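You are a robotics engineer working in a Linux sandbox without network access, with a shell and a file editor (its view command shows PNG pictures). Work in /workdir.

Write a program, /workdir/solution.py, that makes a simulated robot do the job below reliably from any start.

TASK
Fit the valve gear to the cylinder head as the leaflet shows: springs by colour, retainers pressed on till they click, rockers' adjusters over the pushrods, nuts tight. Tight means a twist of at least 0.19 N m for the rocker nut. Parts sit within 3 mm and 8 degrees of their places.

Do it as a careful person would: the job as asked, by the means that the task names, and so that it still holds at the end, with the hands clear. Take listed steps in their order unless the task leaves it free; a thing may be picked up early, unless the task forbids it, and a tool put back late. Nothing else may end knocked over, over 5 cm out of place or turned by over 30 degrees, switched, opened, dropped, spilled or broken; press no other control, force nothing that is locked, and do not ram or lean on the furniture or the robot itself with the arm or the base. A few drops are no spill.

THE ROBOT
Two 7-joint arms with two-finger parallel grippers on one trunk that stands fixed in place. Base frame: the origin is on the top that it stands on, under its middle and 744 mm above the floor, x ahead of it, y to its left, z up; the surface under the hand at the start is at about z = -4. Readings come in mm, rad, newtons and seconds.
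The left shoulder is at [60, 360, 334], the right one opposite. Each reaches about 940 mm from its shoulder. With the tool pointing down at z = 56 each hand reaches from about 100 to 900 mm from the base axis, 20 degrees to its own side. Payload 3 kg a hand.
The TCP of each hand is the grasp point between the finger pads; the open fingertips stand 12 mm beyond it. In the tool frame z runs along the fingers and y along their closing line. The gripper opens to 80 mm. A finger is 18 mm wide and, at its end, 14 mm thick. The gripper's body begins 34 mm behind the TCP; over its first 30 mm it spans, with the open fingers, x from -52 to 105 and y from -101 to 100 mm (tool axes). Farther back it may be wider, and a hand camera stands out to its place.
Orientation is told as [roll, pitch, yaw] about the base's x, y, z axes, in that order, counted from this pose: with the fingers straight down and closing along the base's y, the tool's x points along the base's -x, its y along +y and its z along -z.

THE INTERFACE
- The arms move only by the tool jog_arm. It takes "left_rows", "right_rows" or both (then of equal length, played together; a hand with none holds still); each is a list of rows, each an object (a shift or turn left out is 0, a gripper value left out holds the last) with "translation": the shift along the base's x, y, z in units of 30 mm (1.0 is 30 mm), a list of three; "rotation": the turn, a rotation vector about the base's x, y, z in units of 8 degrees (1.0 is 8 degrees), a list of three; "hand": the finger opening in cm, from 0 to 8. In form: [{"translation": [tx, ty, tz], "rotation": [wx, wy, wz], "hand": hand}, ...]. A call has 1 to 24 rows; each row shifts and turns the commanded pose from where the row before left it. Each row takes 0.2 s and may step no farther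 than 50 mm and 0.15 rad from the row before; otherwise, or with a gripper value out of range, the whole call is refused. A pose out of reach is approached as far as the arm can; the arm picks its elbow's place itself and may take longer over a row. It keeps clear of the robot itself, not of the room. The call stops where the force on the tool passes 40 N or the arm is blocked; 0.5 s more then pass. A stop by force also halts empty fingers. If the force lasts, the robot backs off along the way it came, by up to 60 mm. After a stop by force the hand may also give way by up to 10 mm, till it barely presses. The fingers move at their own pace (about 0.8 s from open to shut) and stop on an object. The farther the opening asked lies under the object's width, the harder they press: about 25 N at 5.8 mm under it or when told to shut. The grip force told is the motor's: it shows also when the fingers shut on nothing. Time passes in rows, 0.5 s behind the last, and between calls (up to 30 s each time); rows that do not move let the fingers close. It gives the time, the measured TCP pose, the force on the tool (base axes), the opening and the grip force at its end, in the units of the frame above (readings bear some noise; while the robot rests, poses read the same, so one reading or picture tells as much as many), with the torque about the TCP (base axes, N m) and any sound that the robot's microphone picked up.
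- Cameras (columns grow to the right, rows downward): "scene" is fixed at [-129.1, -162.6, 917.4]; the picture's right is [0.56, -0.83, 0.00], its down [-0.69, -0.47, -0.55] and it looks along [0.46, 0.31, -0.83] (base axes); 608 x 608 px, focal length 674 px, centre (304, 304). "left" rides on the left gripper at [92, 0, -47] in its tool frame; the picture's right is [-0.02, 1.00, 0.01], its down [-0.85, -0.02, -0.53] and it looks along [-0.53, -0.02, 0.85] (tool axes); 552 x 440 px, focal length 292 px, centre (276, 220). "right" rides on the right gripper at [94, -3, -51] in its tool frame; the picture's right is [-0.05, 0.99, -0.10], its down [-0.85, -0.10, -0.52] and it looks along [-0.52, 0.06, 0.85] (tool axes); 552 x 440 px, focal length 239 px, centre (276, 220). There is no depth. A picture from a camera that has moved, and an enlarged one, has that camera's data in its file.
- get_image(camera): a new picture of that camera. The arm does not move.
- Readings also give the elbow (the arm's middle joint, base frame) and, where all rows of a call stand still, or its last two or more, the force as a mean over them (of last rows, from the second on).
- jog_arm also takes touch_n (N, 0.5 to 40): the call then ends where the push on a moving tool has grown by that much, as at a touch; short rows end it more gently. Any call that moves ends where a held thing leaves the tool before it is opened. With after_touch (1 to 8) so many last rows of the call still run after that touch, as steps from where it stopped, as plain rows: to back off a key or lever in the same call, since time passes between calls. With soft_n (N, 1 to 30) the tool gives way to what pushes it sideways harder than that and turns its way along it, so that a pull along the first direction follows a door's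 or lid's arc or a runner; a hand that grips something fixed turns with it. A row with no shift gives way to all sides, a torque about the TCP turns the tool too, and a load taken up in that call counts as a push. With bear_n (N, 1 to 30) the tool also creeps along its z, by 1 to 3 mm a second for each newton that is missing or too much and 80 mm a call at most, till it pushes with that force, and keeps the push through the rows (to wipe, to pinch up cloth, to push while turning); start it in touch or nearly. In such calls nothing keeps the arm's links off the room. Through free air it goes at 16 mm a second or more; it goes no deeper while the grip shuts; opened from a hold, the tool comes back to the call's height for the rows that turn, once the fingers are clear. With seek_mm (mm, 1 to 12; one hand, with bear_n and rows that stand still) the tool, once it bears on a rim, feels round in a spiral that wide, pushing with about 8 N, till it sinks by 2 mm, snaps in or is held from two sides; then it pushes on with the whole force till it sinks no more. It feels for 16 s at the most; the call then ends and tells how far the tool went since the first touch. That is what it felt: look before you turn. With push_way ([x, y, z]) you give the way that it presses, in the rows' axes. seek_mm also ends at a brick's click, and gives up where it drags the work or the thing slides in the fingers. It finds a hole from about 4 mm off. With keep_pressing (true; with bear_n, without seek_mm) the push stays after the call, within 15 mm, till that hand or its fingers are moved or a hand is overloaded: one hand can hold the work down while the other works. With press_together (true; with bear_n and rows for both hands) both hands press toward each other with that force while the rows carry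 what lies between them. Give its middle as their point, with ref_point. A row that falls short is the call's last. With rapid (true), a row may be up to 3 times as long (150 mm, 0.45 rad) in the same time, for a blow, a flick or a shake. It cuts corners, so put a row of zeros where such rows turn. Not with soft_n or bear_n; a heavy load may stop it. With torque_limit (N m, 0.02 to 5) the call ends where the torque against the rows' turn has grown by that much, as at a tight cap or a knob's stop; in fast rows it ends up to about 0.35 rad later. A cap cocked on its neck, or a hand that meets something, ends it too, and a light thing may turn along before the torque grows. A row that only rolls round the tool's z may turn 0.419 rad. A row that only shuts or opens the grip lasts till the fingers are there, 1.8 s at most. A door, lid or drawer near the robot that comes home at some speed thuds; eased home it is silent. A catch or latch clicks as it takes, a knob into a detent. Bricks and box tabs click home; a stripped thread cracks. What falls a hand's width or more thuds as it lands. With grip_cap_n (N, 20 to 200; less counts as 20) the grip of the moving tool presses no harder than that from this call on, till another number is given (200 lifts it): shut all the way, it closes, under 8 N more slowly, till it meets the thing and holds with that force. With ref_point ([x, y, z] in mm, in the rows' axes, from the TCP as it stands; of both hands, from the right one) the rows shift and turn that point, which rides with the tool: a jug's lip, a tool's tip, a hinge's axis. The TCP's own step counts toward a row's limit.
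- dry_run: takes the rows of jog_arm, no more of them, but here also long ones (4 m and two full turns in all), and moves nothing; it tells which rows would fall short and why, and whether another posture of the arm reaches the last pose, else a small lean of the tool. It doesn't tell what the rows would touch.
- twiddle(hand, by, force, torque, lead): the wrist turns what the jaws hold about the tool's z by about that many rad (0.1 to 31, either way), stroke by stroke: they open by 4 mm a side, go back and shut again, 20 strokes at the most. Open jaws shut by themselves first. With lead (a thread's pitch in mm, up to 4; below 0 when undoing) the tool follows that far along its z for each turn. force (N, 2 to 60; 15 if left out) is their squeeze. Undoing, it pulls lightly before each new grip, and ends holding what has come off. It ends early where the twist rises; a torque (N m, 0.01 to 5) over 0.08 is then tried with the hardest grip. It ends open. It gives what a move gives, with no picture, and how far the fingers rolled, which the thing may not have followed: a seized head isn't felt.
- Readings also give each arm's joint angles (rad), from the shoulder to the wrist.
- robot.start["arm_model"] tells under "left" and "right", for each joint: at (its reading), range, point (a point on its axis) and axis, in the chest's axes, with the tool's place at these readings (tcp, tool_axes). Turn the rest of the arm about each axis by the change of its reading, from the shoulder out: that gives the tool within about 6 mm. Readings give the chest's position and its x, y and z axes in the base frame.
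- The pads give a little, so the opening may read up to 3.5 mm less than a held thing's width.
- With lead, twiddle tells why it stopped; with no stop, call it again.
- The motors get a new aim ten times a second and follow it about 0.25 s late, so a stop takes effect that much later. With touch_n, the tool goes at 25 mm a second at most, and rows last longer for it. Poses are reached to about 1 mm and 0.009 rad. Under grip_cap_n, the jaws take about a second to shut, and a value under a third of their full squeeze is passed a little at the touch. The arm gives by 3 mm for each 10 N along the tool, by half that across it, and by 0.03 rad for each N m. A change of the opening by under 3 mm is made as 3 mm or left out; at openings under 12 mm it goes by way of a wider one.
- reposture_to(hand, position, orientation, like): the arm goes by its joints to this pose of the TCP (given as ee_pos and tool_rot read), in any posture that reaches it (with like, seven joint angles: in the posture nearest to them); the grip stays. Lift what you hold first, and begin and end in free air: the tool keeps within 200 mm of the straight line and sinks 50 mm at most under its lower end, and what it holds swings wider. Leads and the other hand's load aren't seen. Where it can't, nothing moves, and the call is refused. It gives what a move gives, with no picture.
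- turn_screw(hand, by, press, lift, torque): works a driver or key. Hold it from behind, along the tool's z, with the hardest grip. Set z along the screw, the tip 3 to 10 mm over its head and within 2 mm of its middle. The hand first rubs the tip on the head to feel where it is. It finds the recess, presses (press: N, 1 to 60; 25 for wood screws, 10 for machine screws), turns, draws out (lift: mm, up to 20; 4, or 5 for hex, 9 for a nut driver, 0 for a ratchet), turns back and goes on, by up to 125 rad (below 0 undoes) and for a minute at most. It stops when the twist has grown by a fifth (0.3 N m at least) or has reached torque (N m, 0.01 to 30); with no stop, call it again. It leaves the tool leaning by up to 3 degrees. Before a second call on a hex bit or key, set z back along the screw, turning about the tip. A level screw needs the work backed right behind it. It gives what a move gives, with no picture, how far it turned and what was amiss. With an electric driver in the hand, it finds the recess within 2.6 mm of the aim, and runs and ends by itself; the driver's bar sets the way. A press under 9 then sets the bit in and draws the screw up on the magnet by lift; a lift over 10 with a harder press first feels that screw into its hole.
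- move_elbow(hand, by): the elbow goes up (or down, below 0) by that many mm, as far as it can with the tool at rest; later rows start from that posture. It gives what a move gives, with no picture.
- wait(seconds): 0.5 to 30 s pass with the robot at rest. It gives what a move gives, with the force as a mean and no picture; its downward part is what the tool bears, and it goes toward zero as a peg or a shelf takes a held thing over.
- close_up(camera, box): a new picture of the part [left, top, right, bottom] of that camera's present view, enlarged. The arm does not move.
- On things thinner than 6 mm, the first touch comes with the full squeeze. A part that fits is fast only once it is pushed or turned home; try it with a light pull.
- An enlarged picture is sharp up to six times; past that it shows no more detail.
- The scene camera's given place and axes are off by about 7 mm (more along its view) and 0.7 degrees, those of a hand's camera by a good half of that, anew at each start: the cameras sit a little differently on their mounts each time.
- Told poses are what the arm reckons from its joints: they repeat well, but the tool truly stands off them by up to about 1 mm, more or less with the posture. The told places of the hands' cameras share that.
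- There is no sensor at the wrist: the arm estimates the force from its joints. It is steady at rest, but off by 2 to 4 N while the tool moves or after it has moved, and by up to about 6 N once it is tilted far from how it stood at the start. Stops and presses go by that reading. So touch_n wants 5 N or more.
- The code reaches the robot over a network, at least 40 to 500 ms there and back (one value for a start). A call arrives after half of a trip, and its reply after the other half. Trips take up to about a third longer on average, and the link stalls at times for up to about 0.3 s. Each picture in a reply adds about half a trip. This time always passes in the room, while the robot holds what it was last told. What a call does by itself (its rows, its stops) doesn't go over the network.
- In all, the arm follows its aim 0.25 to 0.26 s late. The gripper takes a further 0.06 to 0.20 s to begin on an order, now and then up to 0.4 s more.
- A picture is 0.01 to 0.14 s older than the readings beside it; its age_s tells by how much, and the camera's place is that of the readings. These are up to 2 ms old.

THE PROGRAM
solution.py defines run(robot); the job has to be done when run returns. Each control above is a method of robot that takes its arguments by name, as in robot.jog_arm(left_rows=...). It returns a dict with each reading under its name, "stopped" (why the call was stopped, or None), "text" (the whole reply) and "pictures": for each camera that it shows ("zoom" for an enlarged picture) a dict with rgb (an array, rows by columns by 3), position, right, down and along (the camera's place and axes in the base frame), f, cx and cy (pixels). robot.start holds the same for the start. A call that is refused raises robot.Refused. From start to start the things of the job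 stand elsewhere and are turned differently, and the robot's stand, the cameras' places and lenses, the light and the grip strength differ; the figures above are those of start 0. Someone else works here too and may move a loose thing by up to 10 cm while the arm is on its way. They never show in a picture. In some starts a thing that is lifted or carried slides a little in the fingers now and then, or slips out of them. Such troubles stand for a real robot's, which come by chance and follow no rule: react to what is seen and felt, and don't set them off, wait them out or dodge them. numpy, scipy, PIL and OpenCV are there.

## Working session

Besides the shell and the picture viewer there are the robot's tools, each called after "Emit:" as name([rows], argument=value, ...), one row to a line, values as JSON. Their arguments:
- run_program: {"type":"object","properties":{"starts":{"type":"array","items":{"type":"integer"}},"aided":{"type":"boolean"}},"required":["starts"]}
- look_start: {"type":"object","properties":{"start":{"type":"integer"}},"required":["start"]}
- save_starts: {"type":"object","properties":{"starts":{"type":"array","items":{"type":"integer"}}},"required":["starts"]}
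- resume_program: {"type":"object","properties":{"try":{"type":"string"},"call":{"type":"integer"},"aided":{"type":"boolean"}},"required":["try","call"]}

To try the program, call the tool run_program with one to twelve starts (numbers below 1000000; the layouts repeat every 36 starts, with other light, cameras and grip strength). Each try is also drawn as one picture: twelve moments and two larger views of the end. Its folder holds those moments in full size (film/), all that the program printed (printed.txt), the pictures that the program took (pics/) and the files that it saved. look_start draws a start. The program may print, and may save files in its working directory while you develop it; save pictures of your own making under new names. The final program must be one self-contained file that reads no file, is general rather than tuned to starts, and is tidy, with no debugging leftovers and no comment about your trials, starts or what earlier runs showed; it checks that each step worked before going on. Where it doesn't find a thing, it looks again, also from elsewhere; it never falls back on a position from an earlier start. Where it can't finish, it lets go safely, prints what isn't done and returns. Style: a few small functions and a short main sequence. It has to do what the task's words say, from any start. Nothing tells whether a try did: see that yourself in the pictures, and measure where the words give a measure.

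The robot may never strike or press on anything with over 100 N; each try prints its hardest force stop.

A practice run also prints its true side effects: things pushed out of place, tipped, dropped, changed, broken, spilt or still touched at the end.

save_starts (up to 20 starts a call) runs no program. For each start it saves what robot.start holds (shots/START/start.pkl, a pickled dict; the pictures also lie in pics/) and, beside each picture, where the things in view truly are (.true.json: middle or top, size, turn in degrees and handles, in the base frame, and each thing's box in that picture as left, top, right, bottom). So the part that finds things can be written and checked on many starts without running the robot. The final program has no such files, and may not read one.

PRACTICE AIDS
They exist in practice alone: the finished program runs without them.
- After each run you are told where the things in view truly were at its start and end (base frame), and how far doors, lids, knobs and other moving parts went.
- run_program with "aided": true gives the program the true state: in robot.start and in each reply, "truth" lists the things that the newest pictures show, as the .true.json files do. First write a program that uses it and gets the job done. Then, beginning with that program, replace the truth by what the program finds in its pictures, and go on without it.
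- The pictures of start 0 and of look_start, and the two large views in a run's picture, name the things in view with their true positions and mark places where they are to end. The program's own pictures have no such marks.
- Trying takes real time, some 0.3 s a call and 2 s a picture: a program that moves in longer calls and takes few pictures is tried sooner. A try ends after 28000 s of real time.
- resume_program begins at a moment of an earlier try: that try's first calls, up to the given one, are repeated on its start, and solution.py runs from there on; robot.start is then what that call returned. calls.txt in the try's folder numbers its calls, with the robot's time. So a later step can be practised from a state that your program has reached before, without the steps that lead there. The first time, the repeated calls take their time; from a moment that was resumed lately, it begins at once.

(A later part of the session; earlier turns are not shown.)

```bash
cd /workdir; cat src/a_geometry.py src/b_parts.py src/e_arm.py
```

```text
"""Fits the valve gear to the cylinder head: springs, retainers, pushrods, rockers and nuts.

Models of the head and the parts are fitted to the edges in the hand cameras' pictures. A part that
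lies badly, or that the other arm has to fit, is first stood up on a free spot of the mat.
"""
import copy
import heapq
import itertools

import cv2
import numpy as np
from numpy.linalg import inv, norm
from scipy import ndimage
from scipy.spatial import ConvexHull, cKDTree
from scipy.spatial.transform import Rotation

# ---------------------------------------------------------------- geometry

UP = np.array([0.0, 0.0, 1.0])


def frame(place=(0, 0, 0), turn=(0, 0, 0), scale=1.0):
    """A 4 x 4 pose from a place and a rotation vector."""
    pose = np.eye(4)
    pose[:3, :3] = cv2.Rodrigues(np.array(turn, float))[0] * scale
    pose[:3, 3] = place
    return pose


def turned(x=0.0, y=0.0, z=0.0):
    return frame(turn=(x, y, z))


def shifted(x=0.0, y=0.0, z=0.0):
    return frame((x, y, z))


def apply(pose, points):
    return np.asarray(points, float) @ pose[:3, :3].T + pose[:3, 3]


def unit(vector):
    return vector / norm(vector)


def distance(a, b):
    return norm(a[:3, 3] - b[:3, 3])


def turn_between(a, b):
    return Rotation.from_matrix(b[:3, :3] @ a[:3, :3].T).as_rotvec()


def yaw_of(pose):
    return np.arctan2(pose[1, 0] - pose[0, 1], pose[0, 0] + pose[1, 1])


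def blend(a, b, share):
    pose = frame(turn=share * turn_between(a, b)) @ a
    pose[:3, 3] = a[:3, 3] + share * (b[:3, 3] - a[:3, 3])
    return pose


def paced(poses, step):
    """Even steps along a chain of poses, none longer than step or than a row may turn."""
    lengths = [max(distance(a, b) / step, norm(turn_between(a, b)) / 0.13, 1e-6) for a, b in zip(poses, poses[1:])]
    marks = np.r_[0, np.cumsum(lengths)]
    shares = np.interp(np.linspace(0, marks[-1], int(marks[-1]) + 2)[1:-1], marks, np.arange(len(poses)))
    return [blend(poses[int(s)], poses[int(s) + 1], s % 1) for s in shares] + [poses[-1]]


def box(x0, x1, y0, y1, z0, z1):
    return np.array(list(itertools.product((x0, x1), (y0, y1), (z0, z1))), float)


def lathe(x, y, *profile, sides=20):
    """The corners of an upright turned solid, from (radius, height) pairs."""
    a = np.arange(sides) * 2 * np.pi / sides
    return np.vstack([np.c_[x + 1.01 * r * np.sin(a), y + 1.01 * r * np.cos(a), z + 0 * a] for r, z in profile])


def drum(x, y, radius, z0, z1, sides=20):
    return lathe(x, y, (radius, z0), (radius, z1), sides=sides)


class Shape:
    """A union of convex solids, with points strung along their edges."""

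    def __init__(self, solids, spacing, floor=-np.inf):
        self.solids, self.corners, self.planes, rows = solids, np.vstack(solids), [], []
        for corners in solids:
            hull = ConvexHull(corners)
            normals = hull.equations[:, :3]
            self.planes.append(np.unique(hull.equations.round(5), axis=0))
            for i, k in np.ndindex(hull.neighbors.shape):
                j = hull.neighbors[i, k]
                if i < j and normals[i] @ normals[j] < 0.9999:
                    a, b = corners[np.delete(hull.simplices[i], k)]
                    count = int(norm(b - a) / spacing + 0.7)
                    rows += [(a + (n + 0.5) / count * (b - a), (b - a) / norm(b - a), normals[i], normals[j])
                             for n in range(count)]
        self.points, self.tangents, self.left, self.right = np.array(
            [row for row in rows if row[0][2] > floor]).transpose(1, 0, 2)
        self.sharp = (self.left * self.right).sum(1) < 0.8
        self.middles = np.array([solid.mean(0) for solid in solids])
        self.radii = np.array([norm(solid - solid.mean(0), axis=1).max() for solid in solids])

    def hides(self, eye, points):
        """Which of the points the shape hides from the eye."""
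        hidden = np.zeros(len(points), bool)
        rays, middles = points - eye, self.middles - eye
        lengths = norm(rays, axis=1)
        end = 1 - 0.6 / lengths
        aside = (middles ** 2).sum(1) - (middles @ rays.T / lengths).max(1, initial=0) ** 2
        for planes in itertools.compress(self.planes, aside < self.radii ** 2):
            slope = planes[:, :3] @ rays.T + 1e-9
            cut = -(planes[:, :3] @ eye + planes[:, 3])[:, None] / slope
            enter, leave = np.where(slope < 0, cut, 0).max(0), np.where(slope > 0, cut, 2).min(0)
            hidden |= (enter < leave - 1e-4) & (enter < end)
        return hidden

    def edges(self, eye):
        """The indices of the points on the creases and outlines that the eye sees."""
        rays = eye - self.points
        a, b = (rays * self.left).sum(1) > 0, (rays * self.right).sum(1) > 0
        index = np.flatnonzero((a != b) | (self.sharp & a & b))
        return index[~self.hides(eye, self.points[index])]


# ---------------------------------------------------------------- the parts, in nominal mm
# The head's origin is the middle of its deck: x along the studs, y toward the pushrods.
# A part's origin is its middle, z up as it is fitted; a rocker's adjuster lies at +y.

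STATIONS = (-78, -26, 26, 78)
SPAN = 32
LABEL_Y = -51.6
DECK = 46
BOARD = 11.5


def head_solids():
    solids = [box(-115.5, 115.5, -57.7, 57.7, -DECK, 0), box(-122.8, 122.8, -52, 64.8, -5.8, -3.3)]
    for x in STATIONS:
        solids += [box(x - 13.5, x + 13.5, -11.8, 11.8, 0, 40), drum(x, 0, 4, 40, 69),
                   box(x - 13.5, x - 10.6, -11.8, 11.8, 40, 43.2), box(x + 10.6, x + 13.5, -11.8, 11.8, 40, 43.2),
                   drum(x, -SPAN, 3.5, 5, 45), lathe(x, -SPAN, (7.6, 0), (7.6, 8.4), (5.8, 11.3)),
                   drum(x, SPAN, 6.5, -0.1, 0.02), box(x - 10.8, x + 10.8, -56.1, -47.2, -0.1, 0.1)]
    return solids


def rocker_solids():
    solids = [box(-10, 10, -12, 12, -9, 9), drum(0, 0, 4.5, -9.02, 9.02),
              lathe(0, -SPAN, (5.4, -2.6), (6.9, -0.6), (6.9, 4.3), (5.4, 6.3)),
              lathe(0, SPAN, (5.1, -2.3), (6.1, -0.8), (6.1, 5.6), (5.1, 7.1)),
              drum(0, SPAN, 5.9, 7.1, 11.1, sides=6), drum(0, SPAN, 2.9, 11.1, 14.3, sides=10)]
    return solids + [np.vstack([box(-5.7, 5.7, 11.9 * s, 12 * s, -4, 7.5), box(-4.3, 4.3, 29 * s, 29.1 * s, -0.7, 5.6)])
                     for s in (-1, 1)]


SPRING = [drum(0, 0, 11.75, -16.9, 16.9), drum(0, 0, 8.2, -16.92, 16.92)]
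SOLIDS = {
    "red spring": SPRING,
    "blue spring": SPRING,
    "retainer": [lathe(0, 0, (11.72, -4.5), (12.25, -4), (12.25, 4), (11.72, 4.5)), drum(0, 0, 5.07, -4.52, 4.52)],
    "pushrod": [lathe(0, 0, (5, -33), (6, -32), (6, 32), (5, 33))],
    "rocker": rocker_solids(),
    "nut": [drum(0, 0, 12.5, -3, 9), drum(0, 0, 8, -9, -3), drum(0, 0, 5, -9.02, 9.02)],
}
# A standing pushrod's sides mirror what is round them, so it is known by its top.
ROD_TOP = lathe(0, 0, (6, 24), (6, 32), (5, 33))
# Per step: the seat's y and z on the head, how far above it the part comes free, and how far it may rest when let go.
STEPS = {"spring": (-SPAN, 17, 46, 2.5), "retainer": (-SPAN, 38.5, 12, 4), "pushrod": (SPAN, 11, 22, 2.5),
         "rocker": (0, 49, 30, 2), "nut": (0, 67, 12, 8.5)}
# How far above an upright part's middle the fingertips hold it.
HOLD = {"red spring": 6, "blue spring": 6, "retainer": -2.5, "pushrod": 18, "rocker": -3, "nut": -0.5}
# The lean from which a part that is let go still comes to stand.
RIGHTING = {"red spring": 0.42, "blue spring": 0.42, "retainer": 0.8, "pushrod": 0.06, "rocker": 0.65, "nut": 0.45}
# Mean and spread of log red/green, log green/blue and log brightness, against the grey of the deck.
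TINTS = {
    "red spring": ((0.72, 0.06, -0.4), (0.2, 0.14, 0.6)),
    "blue spring": ((-0.38, -0.5, -0.4), (0.14, 0.15, 0.6)),
    "retainer": ((-0.04, -0.1, -0.5), (0.05, 0.08, 0.5)),
    "pushrod": ((0.02, 0.06, -0.1), (0.05, 0.08, 0.4)),
    "rocker": ((0.01, 0.04, -0.22), (0.05, 0.08, 0.52)),
    "nut": ((0.17, 0.72, -0.1), (0.1, 0.22, 0.6)),
    "paper": ((0.0, 0.02, 0.3), (0.06, 0.09, 0.3)),
    "red cloth": ((0.65, 0.12, -0.3), (0.16, 0.1, 0.7)),
    "blue cloth": ((-0.24, -0.33, -0.6), (0.09, 0.11, 0.7)),
    "mat": ((-0.19, 0.1, -0.25), (0.05, 0.07, 0.5)),
}


def part_shapes(scale):
    shapes = {kind: Shape([scale * solid for solid in solids], 1.5) for kind, solids in SOLIDS.items()}
    return shapes | {"rod top": Shape([scale * ROD_TOP], 1.0, floor=24.2 * scale)}


# ---------------------------------------------------------------- the arms

class Trouble(Exception):
    """A step did not work."""


class Chain:
    """An arm's joints. The methods take many postures at once."""

    def __init__(self, start, side):
        model, chest = start["arm_model"][side], np.array(start["chest axes"])
        self.points, self.axes = model["point"] @ chest + start["chest position"], model["axis"] @ chest
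        self.at, self.tool = model["at"], hand_pose(start, side)
        self.low, self.high = np.transpose(model["range"])

    def forward(self, postures):
        """The hand's poses, and a point on each joint's axis and its direction."""
        links = np.tile(np.eye(4), (len(postures), 7, 1, 1))
        turns = (postures - self.at)[..., None] * self.axes
        links[..., :3, :3] = Rotation.from_rotvec(turns.reshape(-1, 3)).as_matrix().reshape(-1, 7, 3, 3)
        links[..., :3, 3] = self.points - (links[..., :3, :3] @ self.points[..., None])[..., 0]
        for n in range(1, 7):
            links[:, n] = links[:, n - 1] @ links[:, n]
        points, axes = ((links[..., :3, :3] @ v[..., None])[..., 0] for v in (self.points, self.axes))
        return links[:, 6] @ self.tool, points + links[..., :3, 3], axes

    def reach(self, postures, goal, steps=3, free=1):
        """The postures after the least motion that takes the hand to the goal, and by how many mm they miss it."""
        for _ in range(steps):
            hands, points, axes = self.forward(postures)
            turn = Rotation.from_matrix(goal[:3, :3] @ hands[:, :3, :3].swapaxes(1, 2)).as_rotvec()
            error = np.c_[goal[:3, 3] - hands[:, :3, 3], 300 * turn]
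            slopes = np.concatenate([np.cross(axes, hands[:, None, :3, 3] - points), 300 * axes], 2) * free
            change = (slopes @ np.linalg.solve(slopes.swapaxes(1, 2) @ slopes + 30 * np.eye(6), error[..., None]))[..., 0]
            postures = postures + change / np.maximum(2 * abs(change).max(1, keepdims=True), 1)
        return postures, norm(error, axis=1)

    def balls(self, postures):
        """The middles of balls, 55 mm in radius, in the shoulder (3), elbow (2), forearm (2) and wrist (5)."""
        hands, points, axes = self.forward(postures)
        shoulder, elbow, wrist = points[:, 1], points[:, 3], points[:, 5]
        return np.stack([shoulder + aside * axes[:, 1] for aside in (-65, 0, 65)]
                        + [elbow + aside * axes[:, 3] for aside in (-60, 60)]
                        + [wrist + share * (elbow - wrist) - aside * axes[:, 5]
                           for share, aside in ((0.6, 0), (0.3, 55), (0, 78), (0, 0))]
                        + [(hands @ (0, 0, z, 1))[:, :3] for z in (150, 200, 250)], 1)


class Arm:
    KEEP_OUT = 320

    def __init__(self, robot, side):
        self.robot, self.side, self.reply = robot, side, robot.start
        self.sign = 1 if side == "left" else -1
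        self.shoulder = np.array([60.0, 360.0 * self.sign])
        self.aim, self.chain = self.pose, Chain(robot.start, side)
        self.parked = frame((290, 710 * self.sign, 300), 0.2 * self.sign * UP)
        self.at_rest = self.postures(self.parked, [-0.9])
        self.mount, self.gain, self.held = np.eye(4), np.float32(1), None
        self.clicked, self.failures = False, []

    @property
    def pose(self):
        return hand_pose(self.reply, self.side)

    @property
    def gap(self):
        return self.reply[self.side + "_finger_gap"]

    @property
    def joints(self):
        return np.array(self.reply[self.side + "_joint angles"])

    def radius(self, pose):
        return norm(pose[:2, 3] - self.shoulder)

    def easy_yaw(self, place):
        """The yaw that leaves the wrist in the middle of its range."""
        x, y = place[:2] - self.shoulder
        return np.arctan2(y, x) - self.sign * np.pi / 4

    def wrist(self, pose):
        return (yaw_of(pose) - self.easy_yaw(pose[:3, 3]) + np.pi) % (2 * np.pi) - np.pi

    def strain(self, pose):
        """A cost that grows toward the ends of the reach and near poses that have failed."""
        radius = self.radius(pose @ shifted(z=180))
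        spare = np.array([radius - 205 - 0.45 * min(pose[2, 3], 150), 790 - radius, 360 + self.sign * pose[1, 3],
                          60 * (2.75 - abs(self.wrist(pose)))])
        failed = sum(1 + 3 * (norm(turn_between(pose, other)) < 0.45) for other in self.failures if distance(pose, other) < 25)
        return (30 / spare).sum() + failed if spare.min() > 0 else np.inf

    def pushed_out(self, pose, radius=KEEP_OUT):
        return frame([*(pose[:2, 3] - self.shoulder) * max(radius / self.radius(pose) - 1, 0), 0]) @ pose

    def way(self, start, goal):
        """Poses from start to goal that go round the arm's own foot and keep the wrist in range."""
        ends = np.array([[*p[:3, 3], self.wrist(p), *turn_between(turned(z=yaw_of(p)), p)] for p in (start, goal)])
        radius = min(self.KEEP_OUT, self.radius(start), self.radius(goal))
        poses = []
        for state in np.linspace(*ends, 7)[1:]:
            place = self.pushed_out(frame(state[:3]), radius)[:3, 3]
            poses.append(frame(place, state[4:]) @ turned(z=state[3] + self.easy_yaw(place)))
        return poses

    def postures(self, pose, swings):
        """The arm's postures for an upright hand, with the upper arm rolled by each of the swings."""
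        azimuth = self.sign * self.easy_yaw(pose[:3, 3]) + np.pi / 4
        seeds = [(-azimuth - swing, -0.3, swing, 2.5, swing / 2, 0.9, self.sign * self.wrist(pose) - np.pi / 4) for swing in swings]
        return self.chain.reach(np.array(seeds), pose, 10, np.arange(7)[:, None] != 2)[0]

    def rows(self, poses):
        return {self.side + "_rows": [
            {"translation": ((b[:3, 3] - a[:3, 3]) / 30).tolist(), "rotation": (np.degrees(turn_between(a, b)) / 8).tolist()}
            for a, b in zip([self.aim] + poses, poses)]}

    def can_follow(self, poses):
        return "short" not in self.robot.dry_run(**self.rows(poses))["text"]

    def jog(self, poses, **how):
        self.note(self.robot.jog_arm(**self.rows(poses), **how), poses[-1])

    def note(self, reply, aim):
        """Keeps the reckoned aim of the motors near to what the arm reads."""
        self.reply = reply
        arrived = not reply["stopped"] and distance(aim, self.pose) < 3
        self.aim = blend(aim, self.pose, 0.4) if arrived else self.pose
        self.clicked |= any(sound in reply.get("heard", "") for sound in ("snap", "click"))
        if self.gap < 4:
            self.held = None

    def follow(self, poses, step=36.0, **how):
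        """Moves through the poses. Tells whether it got to the end or was stopped."""
        poses = paced([self.aim] + poses, step)
        for first in range(0, len(poses), 24):
            chunk = poses[first:first + 24]
            self.jog(chunk, **how)
            if self.reply["stopped"]:
                return False
            if distance(chunk[-1], self.pose) > (5 if "short" in self.reply["text"] else 13):
                raise Trouble(f"the {self.side} arm fell short")
        return True

    def go(self, *poses, step=36.0, **how):
        if not self.follow(list(poses), step, **how):
            raise Trouble(self.reply["stopped"])

    def travel(self, goal, *beyond):
        self.go(*self.way(self.aim, goal), *beyond)

    def feel(self, goal, step=5.0, force=9):
        """A slow straight move that ends at a touch. Tells whether it got to the goal."""
        return self.follow([goal], step, touch_n=force)

    def bear(self, force, poses, lift, **how):
        """Presses along the tool through the poses, then eases off. Gives the twist that it ended with."""
        self.jog(poses, bear_n=force, **how)
        twist = self.reply[self.side + "_torque"][2]
        self.jog([shifted(z=lift) @ self.aim])
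        self.aim = self.pose
        return twist - self.reply[self.side + "_torque"][2]

    def roll(self, angle):
        self.jog([self.aim @ turned(z=a) for a in np.linspace(0, angle, int(abs(angle) / 0.38) + 2)[1:]])

    def twiddle(self, by, lead):
        """Turns a nut between the fingers. Tells whether it has run home."""
        reply = self.robot.twiddle(hand=self.side, by=float(by), lead=float(lead), torque=0.12)
        self.note(reply, hand_pose(reply, self.side))
        return "twist" in (reply["stopped"] or "")

    def open(self, gap):
        self.held = None
        self.note(self.robot.jog_arm(**{self.side + "_rows": [{"hand": float(np.clip(gap, 0, 80)) / 10}]}), self.aim)

    def adopt(self, posture, slack=0.25):
        """Swings the elbow into a posture, bit by bit, so that the hand stays where it is."""
        start, aim = self.joints, self.aim
        if abs(posture - start).max() > slack:
            for like in np.linspace(start, posture, int(abs(posture - start).max() / 0.8) + 2)[1:]:
                self.note(self.robot.reposture_to(
                    hand=self.side, position=aim[:3, 3].tolist(), like=like.tolist(),
                    orientation=Rotation.from_matrix(aim[:3, :3]).as_euler("xyz").tolist()), aim)

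    def park(self):
        """Gets out of the other arm's way, with the bulge of the shoulder turned aside."""
        if distance(self.parked, self.pose) > 20:
            self.travel(self.parked)
        self.adopt(self.at_rest[0])

    def picture(self):
        return View(self.robot.get_image(camera=self.side)["pictures"][self.side], self.pose, self.gap)
```

```bash
cd /workdir; cat src/g_plan.py
```

```text
# ---------------------------------------------------------------- planning

PITCHES = (-0.3, -0.15, 0, 0.15, 0.3, 0.45, 0.6, 0.7, 0.8, 0.87, 0.95)
REGRIP = 10


class Grip:
    """A hand's pose at a part, and the part in the hand's frame as the shut fingers will hold it."""

    def __init__(self, part, hand, attitude, width, cost):
        self.part, self.hand, self.width, self.cost = part, hand, width, cost + 1.5 * np.arccos(min(hand[2, 2], 1))
        self.held = Part(part.kind, inv(hand) @ frame(part.place) @ attitude)


def cheapest(options, surcharge):
    """The best of the (cost, ...) options. The surcharge is reckoned only where it matters."""
    heap = [(cost, n, False, option) for n, (cost, *option) in enumerate(options)]
    heapq.heapify(heap)
    while heap and heap[0][0] < np.inf:
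        cost, n, complete, option = heapq.heappop(heap)
        if complete:
            log('ranked', round(cost, 1))  # dev
            return option
        heapq.heappush(heap, (cost + surcharge(*option), n, True, option))
    raise Trouble("no free way was found")


def level_hand(closing):
    """The most upright hand that closes along this line."""
    pose, x = np.eye(4), unit(np.cross(closing, UP))
    pose[:3, :3] = np.c_[x, closing, np.cross(x, closing)]
    return pose


def squared(part, closing):
    """The part's attitude once pads that close along this line have turned it to face them."""
    pose = frame(-part.place) @ part.pose
    if part.kind != "rocker":
        pose = pose @ turned(z=np.arctan2(-closing @ pose[:3, 0], closing @ pose[:3, 1]))
    face = max((sign * axis for axis in pose[:3, :3].T for sign in (1, -1)), key=closing.dot)
    return frame(turn=np.cross(face, closing) / np.sinc(np.arccos(min(face @ closing, 1)) / np.pi)) @ pose


def off_floor(hand, floor):
    return shifted(z=max(floor + 1.7 - apply(hand, box(-9, 9, -28, 28, -12, 0))[:, 2].min(), 0)) @ hand


def side_grips(bench, part):
    """Grips across the part's axis."""
    axis, own = part.pose[:3, 1 if part.kind == "rocker" else 2], bench.points(part)
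    if abs(axis[2]) > 0.98:
        lines = [turned(z=a)[:3, 1] for a in np.arange(24) * np.pi / 12]
    else:
        lines = [sign * unit(np.cross(axis, UP)) for sign in (1, -1)]
    for closing in lines:
        level, attitude = level_hand(closing), squared(part, closing)
        x, _, z = attitude[:3, 2] @ level[:3, :3]
        for pitch in {*PITCHES, np.clip(np.arctan(x / (z + 1e-9)), PITCHES[0], PITCHES[-1]).round(2)}:
            hand = level @ turned(y=pitch)
            if part.kind not in ("rocker", "nut") and attitude[:3, 2] @ hand[:3, 2] < 0:
                attitude = attitude @ turned(y=np.pi)
            pad = attitude[:3, 2] @ hand[:3, :3] * (1, 0, 1) * (HOLD[part.kind] * bench.scale + 6)
            hand = off_floor(frame(part.place) @ hand @ frame(pad + 6 * UP), own[:, 2].min())
            x, y, z = apply(inv(hand), own).T
            yield Grip(part, hand, attitude, 2 * abs(y[(abs(x) < 13.5) & (z > -12)]).max(initial=0), 0)


def shoulder_grips(bench, part):
    """Grips along a rocker, on the strips of its boss that the arms leave free."""
    own = apply(part.pose, bench.shapes["rocker"].points)
    face = apply(part.pose, bench.scale * np.mgrid[-9.75:10:0.5, 0:1, -8.5:9].reshape(3, -1).T)
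    for sign, pitch, aside in itertools.product((1, -1), PITCHES, np.arange(-17.5, 18, 0.7)):
        hand = frame(part.place) @ level_hand(sign * part.pose[:3, 1]) @ turned(y=pitch) @ shifted(x=aside)
        x, y, z = apply(inv(hand), own).T
        depth = z[(abs(x) < 9.2) & (abs(y) > 13 * bench.scale)].max(initial=-6)
        hand = off_floor(hand @ shifted(z=10.8 + depth), own[:, 2].min())
        x, _, z = apply(inv(hand), face).T
        overlap = np.mean((abs(x) < 9) & (z > -11.3))
        if overlap > 0.06:
            yield Grip(part, hand, frame(-part.place) @ part.pose, 24 * bench.scale, 0.8 / overlap)


def grips(bench, part):
    return [*side_grips(bench, part), *(shoulder_grips(bench, part) if part.kind == "rocker" else ())]


def is_ready(held):
    """Whether a part lies in the hand the way it can be fitted."""
    return held.lean < 0.2 and (held.kind != "rocker" or abs(held.pose[1, 0]) > 0.9)


def resting_pitch(held):
    """The pitch of the hand that brings the held part nearest to upright."""
    return np.clip(np.arctan2(-held.pose[0, 2], held.pose[2, 2]), -0.65, 1.28 if held.kind == "pushrod" else PITCHES[-1])


def release(bench, held, pitch):
    """The cost of letting a part go at this pitch, and the hand's pose from the spot. A quarter turn left costs two grips."""
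    part = Part(held.kind, turned(y=pitch) @ held.pose)
    hand = shifted(-part.place[0], 0, -apply(part.pose, bench.shapes[held.kind].corners)[:, 2].min()) @ turned(y=pitch)
    fall, on_end = distance(hand, off_floor(hand, -1)), abs(part.pose[2, 1]) * (held.kind == "rocker")
    turns = np.ceil((part.lean - RIGHTING[held.kind]) / (np.pi / 2))
    return 5 * part.lean + 2 * REGRIP * turns + 30 * on_end + 0.5 * fall ** 2, off_floor(hand, -1)


def route(bench, arm, goal, rise=30):
    """The poses by which a hand comes to a goal: in the lane, high above the goal and just above it."""
    hover = arm.pushed_out(shifted(z=bench.lane - goal[2, 3]) @ goal, 305)
    lane = arm.pushed_out(frame((min(hover[0, 3], 380), hover[1, 3], bench.lane), yaw_of(goal) * UP))
    return [lane, hover, shifted(z=min(rise, bench.lane - goal[2, 3])) @ goal]


def gripper_boxes(gap):
    """The low and high corners of boxes round the gripper's half at +y: finger, body, plug, camera and wrist."""
    g = gap / 2
    return np.array([[(-9, g, -12), (9, g + 14, 35)], [(-10, g + 4, 6), (10, g + 20, 35)],
                     [(-11, g + 4, 15), (11, g + 26, 35)], [(-21, -101, 34), (21, 101, 110)],
                     [(21, -17, 43), (52, 17, 110)], [(-108, -22, 33), (-21, 22, 110)], [(-55, -55, 110), (55, 55, 290)]])


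def hand_distances(hand, gap, points):
    local = apply(inv(hand), points)
    local[:, 1] = abs(local[:, 1])
    local = local[(abs(local - (-30, 0, 130)) < (115, 130, 175)).all(1)]
    return np.min([norm(local - np.clip(local, low, high), axis=1) for low, high in gripper_boxes(gap)], axis=0)


def clearance(bench, hand, gap, points):
    """How far the hand stays from the points, and all of it but the fingers from the table."""
    lowest = apply(hand, np.vstack([box(*corners.T.ravel()) for corners in gripper_boxes(gap)[3:]]))[:, 2].min()
    return min(hand_distances(hand, gap, points).min(initial=30), lowest - bench.floor_under(hand))


def best_posture(bench, arm, goal, obstacles):
    """The cost of the arm's way from the lane to the goal, and the posture in which it best sets out."""
    path, swings = route(bench, arm, goal) + [goal], np.array([0, 0.7, -0.7, 1.4, -1.4])
    steps, misses = [arm.postures(path[0], swings)], []
    for pose in paced(path, 40):
        postures, miss = arm.chain.reach(steps[-1], pose)
        steps, misses = steps + [postures], misses + [miss]
    postures, other = np.vstack(steps), next(other for other in bench.arms if other is not arm)
    balls = arm.chain.balls(postures)
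    spare = np.min([300 * np.minimum(postures - arm.chain.low, arm.chain.high - postures).min(1),
                    norm(balls[:, :3, None] - balls[:, None, 7:], axis=3).min((1, 2)) - 127,
                    norm(balls[:, 3:, None] - other.chain.balls(other.at_rest)[0], axis=3).min((1, 2)) - 148,
                    obstacles.query(balls[:, 3:9], distance_upper_bound=120)[0].min(1) - 58,
                    balls[..., 2].min(1) - bench.board - 60], 0).reshape(-1, len(swings)).min(0)
    costs = np.where((spare > 3) & (np.max(misses, 0) < 1), 25 / abs(spare) + 1.5 * abs(swings), np.inf)
    return costs.min(), steps[0][costs.argmin()]


def crowding(bench, arm, goal, gap, obstacles):
    """A cost that grows as the arm, on its way to the goal, comes near other things or the ends of its joints."""
    room = clearance(bench, goal, gap, obstacles.data)
    if room > 1:
        lane, hover, near = route(bench, arm, goal)
        passed = [blend(near, hover, share) for share in (0.2, 0.45, 0.7, 1)] + [blend(hover, lane, 0.5), lane]
        room = min(room, *(clearance(bench, pose, gap, obstacles.data) for pose in passed))
    if room <= 1:
        return np.inf
    return 15 / room + np.sqrt((hand_distances(goal, gap, bench.cloths) < 3).sum()) + best_posture(bench, arm, goal, obstacles)[0]


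def free_stroke(bench, arm, hand):
    """How far the hand can turn clockwise from this pose."""
    def is_free(angle):
        return hand_distances(hand @ turned(z=-angle), 36, bench.leaflet).min(initial=30) > 8

    return max(itertools.takewhile(is_free, np.arange(0, arm.wrist(hand) + 2.4, 0.2)), default=0)


def fitting_hands(bench, arm, seat, held):
    """The (cost, arm, pose) options for a hand that has the held part in its seat."""
    for angle in [0] if seat.step == "rocker" else np.arange(24) * np.pi / 12:
        hand = bench.seated(seat).pose @ turned(z=angle) @ inv(held.pose)
        if seat.step == "nut":
            cost = 12 / (free_stroke(bench, arm, hand) + 0.01)
        else:
            cost = 1 + hand[:3, 0] @ bench.head[:3, :3] @ seat.place / 100 + hand[:3, 0] @ bench.head[:3, 1] * seat.place[1] / 60
        yield max(cost, 0) + arm.strain(hand), arm, hand


def fitting_cost(bench, arm, seat, held=None):
    """How hard it is for the arm to reach the seat, with a rocker held thus or else with the best of grips."""
    seated = bench.seated(seat).pose
    if arm.radius(seated) < 308:
        return np.inf
    if held and held.kind == "rocker":
        return arm.strain(seated @ inv(held.pose))
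    above = seated @ shifted(z=HOLD[seat.kind] * bench.scale + 12)
    return min(arm.strain(above @ turned(z=angle)) for angle in (np.pi / 2, -np.pi / 2))


def pick_options(bench, seat, parts):
    handover = min(fitting_cost(bench, arm, seat) for arm in bench.arms)
    for part in parts:
        for grip, arm in itertools.product(grips(bench, part), bench.arms):
            cost = grip.cost + arm.strain(grip.hand) + (arm is not bench.active) + 10 * max(SURE - part.merit, 0)
            if cost < np.inf:
                direct = fitting_cost(bench, arm, seat, grip.held) if is_ready(grip.held) else np.inf
                pitches = resting_pitch(grip.held), np.arcsin(-grip.hand[2, 0])
                indirect = handover + REGRIP + min(release(bench, grip.held, pitch)[0] for pitch in pitches)
                cost += min(direct + 25 * grip.held.lean, indirect)
                yield from ((cost + 9 / margin, arm, grip.hand, grip.width + margin, grip) for margin in (6, 12))


def plan_pick(bench, seat):
    """The arm, its pose, the opening and the grip with which to take a part for this seat."""
    obstacles = {part: bench.obstacles(part) for part in bench.loose if part.kind == seat.kind}
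    return cheapest(pick_options(bench, seat, obstacles),
                    lambda arm, hand, gap, grip: crowding(bench, arm, hand, gap, obstacles[grip.part]))


def plan_drop(bench, options):
    """The best pose among the (cost, arm, pose) options for a hand that brings a part."""
    obstacles = bench.obstacles()
    return cheapest(options, lambda arm, hand: crowding(bench, arm, hand, arm.gap + 8, obstacles))[1]


def free_spots(bench, arm, seat):
    """Roomy places on the mat, with their costs, that suit this arm and the one that is to fit the part."""
    fitter = min(bench.arms, key=lambda other: fitting_cost(bench, other, seat) + 2 * (other is not arm))
    spots = bench.mat[cKDTree(bench.mat).query_ball_point(bench.mat, 25, return_length=True) > 53]
    spots = spots[np.unique((spots / 25).round(), axis=0, return_index=True)[1]]
    room = cKDTree(np.vstack([bench.obstacles().data, bench.cloths])[:, :2]).query(spots[:, :2])[0]
    room -= norm(bench.shapes[seat.kind].corners[:, :2], axis=1).max()
    costs = [120 / max(free, 0.01) + sum(a.strain(frame(spot, a.easy_yaw(spot) * UP)) for a in (arm, fitter))
             for free, spot in zip(room, spots)]
    return [(costs[n], spots[n]) for n in np.argsort(costs)[:25] if room[n] > 5]


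def resting_hands(bench, arm, seat):
    """The (cost, arm, pose) options for a hand that stands the held part on the mat."""
    spots = free_spots(bench, arm, seat)
    for pitch in {*PITCHES, resting_pitch(arm.held)}:
        risk, hand = release(bench, arm.held, pitch)
        for (cost, spot), angle in itertools.product(spots, np.arange(12) * np.pi / 6):
            goal = frame(spot, angle * UP) @ hand
            yield cost + risk + arm.strain(goal), arm, goal
```

```bash
cd /workdir; cat src/h_work.py
```

```text
# ---------------------------------------------------------------- the work

def withdraw(bench, arm, rise=50):
    """Takes the hand back up to the lane."""
    lane, hover, near = route(bench, arm, arm.aim, rise)
    if distance(arm.aim, lane) > 3 or norm(turn_between(arm.aim, lane)) > 0.05:
        arm.jog(paced([arm.aim, near], 10))
        arm.go(hover, lane)


def sighted(bench, part, *views):
    return fit_part(part.kind, bench.shapes, part.pose, views, sway=0.12 * (part.kind == "rocker" or part.lean > 0.1))


def recheck(bench, part, view):
    """Makes sure from above that the part still lies as planned."""
    seen = sighted(bench, part, view)
    log('recheck', part.kind, part.place, seen.place, round(seen.lean, 2), round(seen.merit, 2))  # dev
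    if seen.merit < 0.3 or norm((seen.place - part.place)[:2]) > 6:
        bench.loose.remove(part)
        bench.find_parts(part.kind, [view])
        if bench.is_vacant(part.pose, bench.loose):
            bench.mistaken.append(part)
        raise Trouble("the part was not where it had been seen")
    if part.kind == "rocker" or part.lean > 0.1:
        views = [view] + part.views
        seen = settle(sighted(bench, part, *views), bench.shapes, views)
        log('settled', seen.place, round(seen.lean, 2), round(seen.merit, 2))  # dev
        part.pose, part.views = seen.pose, seen.views


def adapted(bench, grip):
    """The grip, shifted to where its part has been seen last."""
    def change(other):
        return distance(grip.held.pose, other.held.pose) + 30 * norm(turn_between(grip.hand, other.hand))

    best = min(grips(bench, grip.part), key=lambda other: change(other) + 0.2 * other.cost)
    if change(best) > 9 or abs(best.held.lean - grip.held.lean) > 0.4:
        raise Trouble("the part lies otherwise than planned")
    return best


def search(bench, kind):
    """Looks for a part that has gone astray: first under the hand, then all over the bench."""
    if bench.lacks_part:
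        bench.find_parts(kind, [bench.look(bench.active)])
    if bench.lacks_part:
        bench.survey()
    if not any(part.kind == kind for part in bench.loose):
        bench.mistaken = []
        bench.survey()


def pick(bench, seat):
    """Takes a part for the seat."""
    arm, goal, gap, grip = plan_pick(bench, seat)
    part = grip.part
    log('PICK', seat, arm.side, part.place, 'lean', round(part.lean, 2), 'hand z', goal[:3, 2], 'gap', round(gap), 'held', grip.held.place, round(grip.held.lean, 2))  # dev
    arm.failures.append(goal)
    arm.open(gap)
    arm.travel(*route(bench, arm, goal)[:2])
    above = bench.look(arm)
    recheck(bench, part, above)
    arm.go(shifted(z=32) @ adapted(bench, grip).hand, step=20, touch_n=12)
    near = bench.look(arm)
    seen = sighted(bench, part, above, near)
    log('near', seen.place, round(seen.lean, 2), round(seen.merit, 2), round(sighted(bench, seen, near).merit, 2), 'q', arm.joints)  # dev
    if sighted(bench, seen, near).merit < 0.22:
        raise Trouble("the part was lost from sight")
    part.pose = seen.pose
    grip = adapted(bench, grip)
    arm.go(shifted(z=24) @ grip.hand, step=8)
    arm.feel(grip.hand, 4, 7)
    if distance(arm.pose, grip.hand) > 3.5:
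        raise Trouble("the fingers met something")
    arm.open(0)
    bench.loose.remove(part)
    if abs(arm.gap - gap + 11) > 13 or arm.gap < 6:
        arm.open(gap)
        raise Trouble("the grip missed")
    arm.failures.pop()
    arm.held = Part(part.kind, frame(apply(inv(arm.pose), grip.hand[:3, 3]) * (1, 0, 1)) @ grip.held.pose)
    withdraw(bench, arm, 32)
    sight_held(bench, arm)


def sight_held(bench, arm):
    """Updates how the part lies in the fingers. Gives the view, with the part among its screens."""
    if not arm.held:
        raise Trouble("the part slipped out of the fingers")
    view, shape, axes = bench.look(arm), bench.shapes[arm.held.kind], abs(arm.held.pose[:3, :3].T)
    spread = np.r_[axes @ (1.5, 0.2, 3), axes @ (0.005, 0.08, 0.005)]
    fits = [fit(shape, view.hand @ shifted(z=-slip) @ arm.held.pose, [view], spread, [10, 7, 5, 4, 3, 2]) for slip in (0, 4)]
    pose, support = max(fits, key=lambda f: f[1])
    if support > 0.2:
        arm.held.pose = inv(view.hand) @ pose
    log('held', (inv(view.hand) @ pose)[:3, 3], (inv(view.hand) @ pose)[:3, 2], np.array([f[1] for f in fits]))  # dev
    return view.but(screens=view.screens + [(shape, pose)])


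def set_down(bench, arm, seat):
    """Stands the held part on a free spot of the mat and looks at how it has come to rest."""
    goal = plan_drop(bench, resting_hands(bench, arm, seat))
    lane, hover, near = route(bench, arm, goal, 15)
    part = Part(seat.kind, goal @ arm.held.pose)
    log('SET DOWN', seat, part.place, round(part.lean, 2))  # dev
    arm.travel(lane, hover)
    spot = drum(*part.place[:2], 14, bench.board, bench.board)
    view = bench.look(arm)
    view = view.but(screens=view.screens + [(bench.shapes[seat.kind], view.hand @ inv(goal) @ part.pose)])
    log('spot', colour_share("mat", spot, [view]), view.shows(spot).mean())  # dev
    if view.shows(spot).mean() > 0.4 and colour_share("mat", spot, [view]) < 0.3:
        bench.mat = bench.mat[norm(bench.mat - spot.mean(0), axis=1) > 25]
        raise Trouble("the spot on the mat was not free")
    arm.failures.append(goal)
    arm.go(near, step=20, touch_n=12)
    arm.feel(shifted(z=-4) @ goal, 2, 5)
    arm.failures.pop()
    arm.open(arm.gap + 10)
    arm.go(arm.aim @ shifted(z=14), shifted(z=25) @ arm.aim @ shifted(z=22), step=5)
    views = [bench.look(arm)]
    arm.go(hover)
    views.append(bench.look(arm))
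    upright = frame(part.place) @ squared(part, UP)
    upright = shifted(z=bench.board - apply(upright, bench.shapes[seat.kind].corners)[:, 2].min()) @ upright
    part = settle(fit_part(seat.kind, bench.shapes, upright, views), bench.shapes, views)
    log('rests', part.place, round(part.lean, 2), round(part.merit, 2))  # dev
    if part.merit > 0.35:
        bench.loose.append(part)
    else:
        bench.find_parts(seat.kind, views[1:])
    arm.go(lane)


def aligned(bench, arm, seat):
    """The hand's pose that has the part in its seat, by one picture of both the part and the head."""
    if not bench.track_head(sight_held(bench, arm)):
        bench.counted = np.inf
        raise Trouble("the head was not where it had been seen")
    yaw = 0 if seat.step == "rocker" else yaw_of(inv(bench.head) @ arm.pose @ arm.held.pose)
    return bench.seated(seat).pose @ turned(z=yaw) @ inv(arm.held.pose)


def lower(arm, height):
    """Goes straight down till a touch, or a little past the height, and slowly at the end."""
    goal = shifted(z=height - arm.aim[2, 3]) @ arm.aim
    if arm.aim[2, 3] < height + 4 or arm.feel(shifted(z=3) @ goal, 2.6, 6):
        arm.feel(shifted(z=-1.5) @ goal, 1.2, 6)


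def insert(bench, arm, seat):
    """Lowers the held part onto its seat; a nut goes as far as its thread."""
    goal = plan_drop(bench, fitting_hands(bench, arm, seat, arm.held))
    entry, slack = seat.entry * bench.scale, seat.slack * bench.scale
    log('INSERT', seat, arm.side, goal[:3, 3])  # dev
    arm.travel(*route(bench, arm, goal)[:2])
    goal, seat.yaw, arm.clicked = aligned(bench, arm, seat), yaw_of(goal), False
    arm.go(shifted(z=entry + 9) @ goal, step=20, touch_n=12)
    for _ in range(3):
        goal = aligned(bench, arm, seat)
        arm.go(shifted(z=entry + 4) @ goal, step=4)
        lower(arm, goal[2, 3])
        log('short', arm.pose[:3, 3] - goal[:3, 3])  # dev
        if arm.held and arm.pose[2, 3] - goal[2, 3] > slack:
            arm.bear(9, [arm.aim] * 4, 2, seek_mm=3)
            lower(arm, goal[2, 3])
            log('sought', arm.pose[:3, 3] - goal[:3, 3])  # dev
        if not arm.held:
            return
        sight_held(bench, arm)
        log('miss', apply(arm.pose, arm.held.place) - bench.seated(seat).place, 'q', arm.joints)  # dev
        if bench.is_home(seat, arm.pose @ arm.held.pose):
            return
        arm.go(shifted(z=entry + 9) @ goal, step=6)
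    arm.failures.append(goal)
    raise Trouble("the part would not go on")


def over_seat(bench, seat, height):
    """The upright hand with its fingertips this high above the seated part's middle."""
    return frame(bench.seated(seat).place + (height + 12) * UP, seat.yaw * UP)


def is_on_seat(bench, arm, seat):
    """Looks whether the part is on its seat, and if in doubt from another side too."""
    seated, shape = bench.seated(seat), bench.shapes["rod top" if seat.step == "pushrod" else seat.kind]
    above = over_seat(bench, seat, (82 - seat.place[2]) * bench.scale + 14)
    for hand in (above, above @ frame(25 * UP, np.copysign(2, -arm.wrist(above)) * UP)):
        arm.travel(hand)
        view = bench.look(arm)
        pose, support = max((fit(shape, shifted(z=z) @ seated.pose, [view], [1, 1, 1, 0.03, 0.03, 0.02], [6, 4, 3, 2, 2])
                             for z in np.arange(0, seat.slack, 3)), key=lambda f: f[1])
        log('confirm', seat, pose[:3, 3] - seated.place, pose[:3, 2], round(support, 2), 'empty', round(fit(shape, seated.pose @ shifted(52 * bench.scale), [view], [1, 1, 1, 0.03, 0.03, 0.02], [6, 4, 3, 2, 2])[1], 2))  # dev
        if support > 0.38 and bench.is_home(seat, pose):
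            return True
    return False


def touch_top(bench, arm, seat):
    """Sets the fingertips on the part, either side of its hole. Gives its height above its seat."""
    top = bench.shapes[seat.kind].corners[:, 2].max()
    if abs(arm.gap - 13) > 2:
        arm.go(shifted(z=over_seat(bench, seat, top + 10)[2, 3] - arm.aim[2, 3]) @ arm.aim, step=12)
        arm.open(13)
    arm.travel(over_seat(bench, seat, top + 9))
    if arm.feel(over_seat(bench, seat, top - 6), 2.5, 6):
        raise Trouble("the part could not be felt on its seat")
    log('top', arm.pose[:3, 3] - over_seat(bench, seat, top)[:3, 3])  # dev
    return arm.pose[2, 3] - over_seat(bench, seat, top)[2, 3]


def click_home(bench, arm, seat):
    touch_top(bench, arm, seat)
    for force in (22, 30, 30):
        arm.bear(force, [arm.aim] * 6, 0.4 * force)
        if arm.clicked:
            return
    arm.feel(shifted(z=-20) @ arm.aim, 1, 34)
    if not arm.clicked:
        raise Trouble("the retainer did not click")


def run_down(bench, arm, seat):
    """Spins the nut down its thread, stroke by stroke, till it stops."""
    start = over_seat(bench, seat, 1.5)
    stroke = max(free_stroke(bench, arm, start), 0.6)
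    if not arm.held or arm.held.lean > 0.06 or abs(arm.held.place[0]) > 2:
        arm.open(25 * bench.scale + 12)
    for _ in range(int(48 / stroke)):
        if not arm.held:
            arm.roll(arm.wrist(start) - arm.wrist(arm.aim))
            arm.go(start, step=5, touch_n=12)
        arm.held = None
        if arm.twiddle(stroke, 1.2 * bench.scale):
            return


def tighten(bench, arm, seat):
    """The pads slip on the nut's side before it is tight, so the fingertips finish it, pressed on its top."""
    run_down(bench, arm, seat)
    twists = []
    while len(twists) < 3 or np.mean(twists[-3:]) < 0.22:
        if len(twists) > 7 or touch_top(bench, arm, seat) > 2:
            raise Trouble("the nut did not come tight")
        force = min((24.5 if len(twists) < 4 else 28) / bench.scale, 30)
        arm.jog([arm.aim] * 4, bear_n=force)
        twists.append(arm.bear(force, [arm.aim @ turned(z=-0.05 * n) for n in range(1, 8)], 22))
    log('twists', np.array(twists))  # dev


def bring(bench, seat):
    """Takes a part one step nearer to its seat. Tells whether it is there."""
    withdraw(bench, bench.active)
    if bench.active.held:
        set_down(bench, bench.active, seat)
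    elif seat.yaw is not None and is_on_seat(bench, bench.active, seat):
        return True
    seat.yaw = None
    withdraw(bench, bench.active)
    search(bench, seat.kind)
    pick(bench, seat)
    arm = bench.active
    handover = REGRIP + min(fitting_cost(bench, other, seat) for other in bench.arms)
    if not is_ready(arm.held) or fitting_cost(bench, arm, seat, arm.held) >= handover:
        return False
    insert(bench, arm, seat)
    if seat.step == "nut" and arm.held:
        run_down(bench, arm, seat)
    elif arm.held:
        arm.open(arm.gap + 8)
    arm.go(shifted(z=22) @ arm.aim, step=8)
    return is_on_seat(bench, arm, seat)


def secure(bench, seat):
    if seat.step == "retainer":
        click_home(bench, bench.active, seat)
    if seat.step == "nut":
        tighten(bench, bench.active, seat)
    bench.record(bench.fitted + [seat])
    return True


def persist(action, tries, bench, seat):
    for _ in range(tries):
        try:
            if action(bench, seat):
                return
        except (Trouble, bench.active.robot.Refused) as trouble:
            print(f"{seat}: {trouble}")
    raise Trouble(f"{seat} could not be fitted")


def fill(bench, seat):
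    for arm in bench.arms:
        arm.failures = arm.failures[-8:]
    persist(bring, 16, bench, seat)
    persist(secure, 4, bench, seat)


def prepare(bench):
    for arm in bench.arms:
        raised = shifted(z=max(330 - arm.aim[2, 3], 0)) @ arm.aim
        arm.go(raised, shifted(x=min(450 - raised[0, 3], 0)) @ raised)
    for _ in range(3):
        try:
            return bench.measure()
        except Trouble as trouble:
            print(trouble)
    raise Trouble("the bench could not be made out")


def stand_clear(bench):
    arm = bench.active
    if bench.shapes:
        withdraw(bench, arm)
    if arm.held:
        set_down(bench, arm, Seat(arm.held.kind, arm.held.kind.split()[-1], 0))
    arm.park()


def run(robot):
    bench = Bench(robot)
    try:
        prepare(bench)
        for step, station in itertools.product(STEPS, range(4)):
            fill(bench, Seat(bench.colours[station] if step == "spring" else step, step, station))
    except (Trouble, robot.Refused) as trouble:
        left = list(itertools.product(STEPS, range(1, 5)))[len(bench.fitted):]
        print(f"Stopped, as {trouble}. Not done:", ", ".join(f"{step} {n}" for step, n in left))
    try:
        stand_clear(bench)
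    except (Trouble, robot.Refused) as trouble:
        print(f"The hand could not be parked: {trouble}")
```

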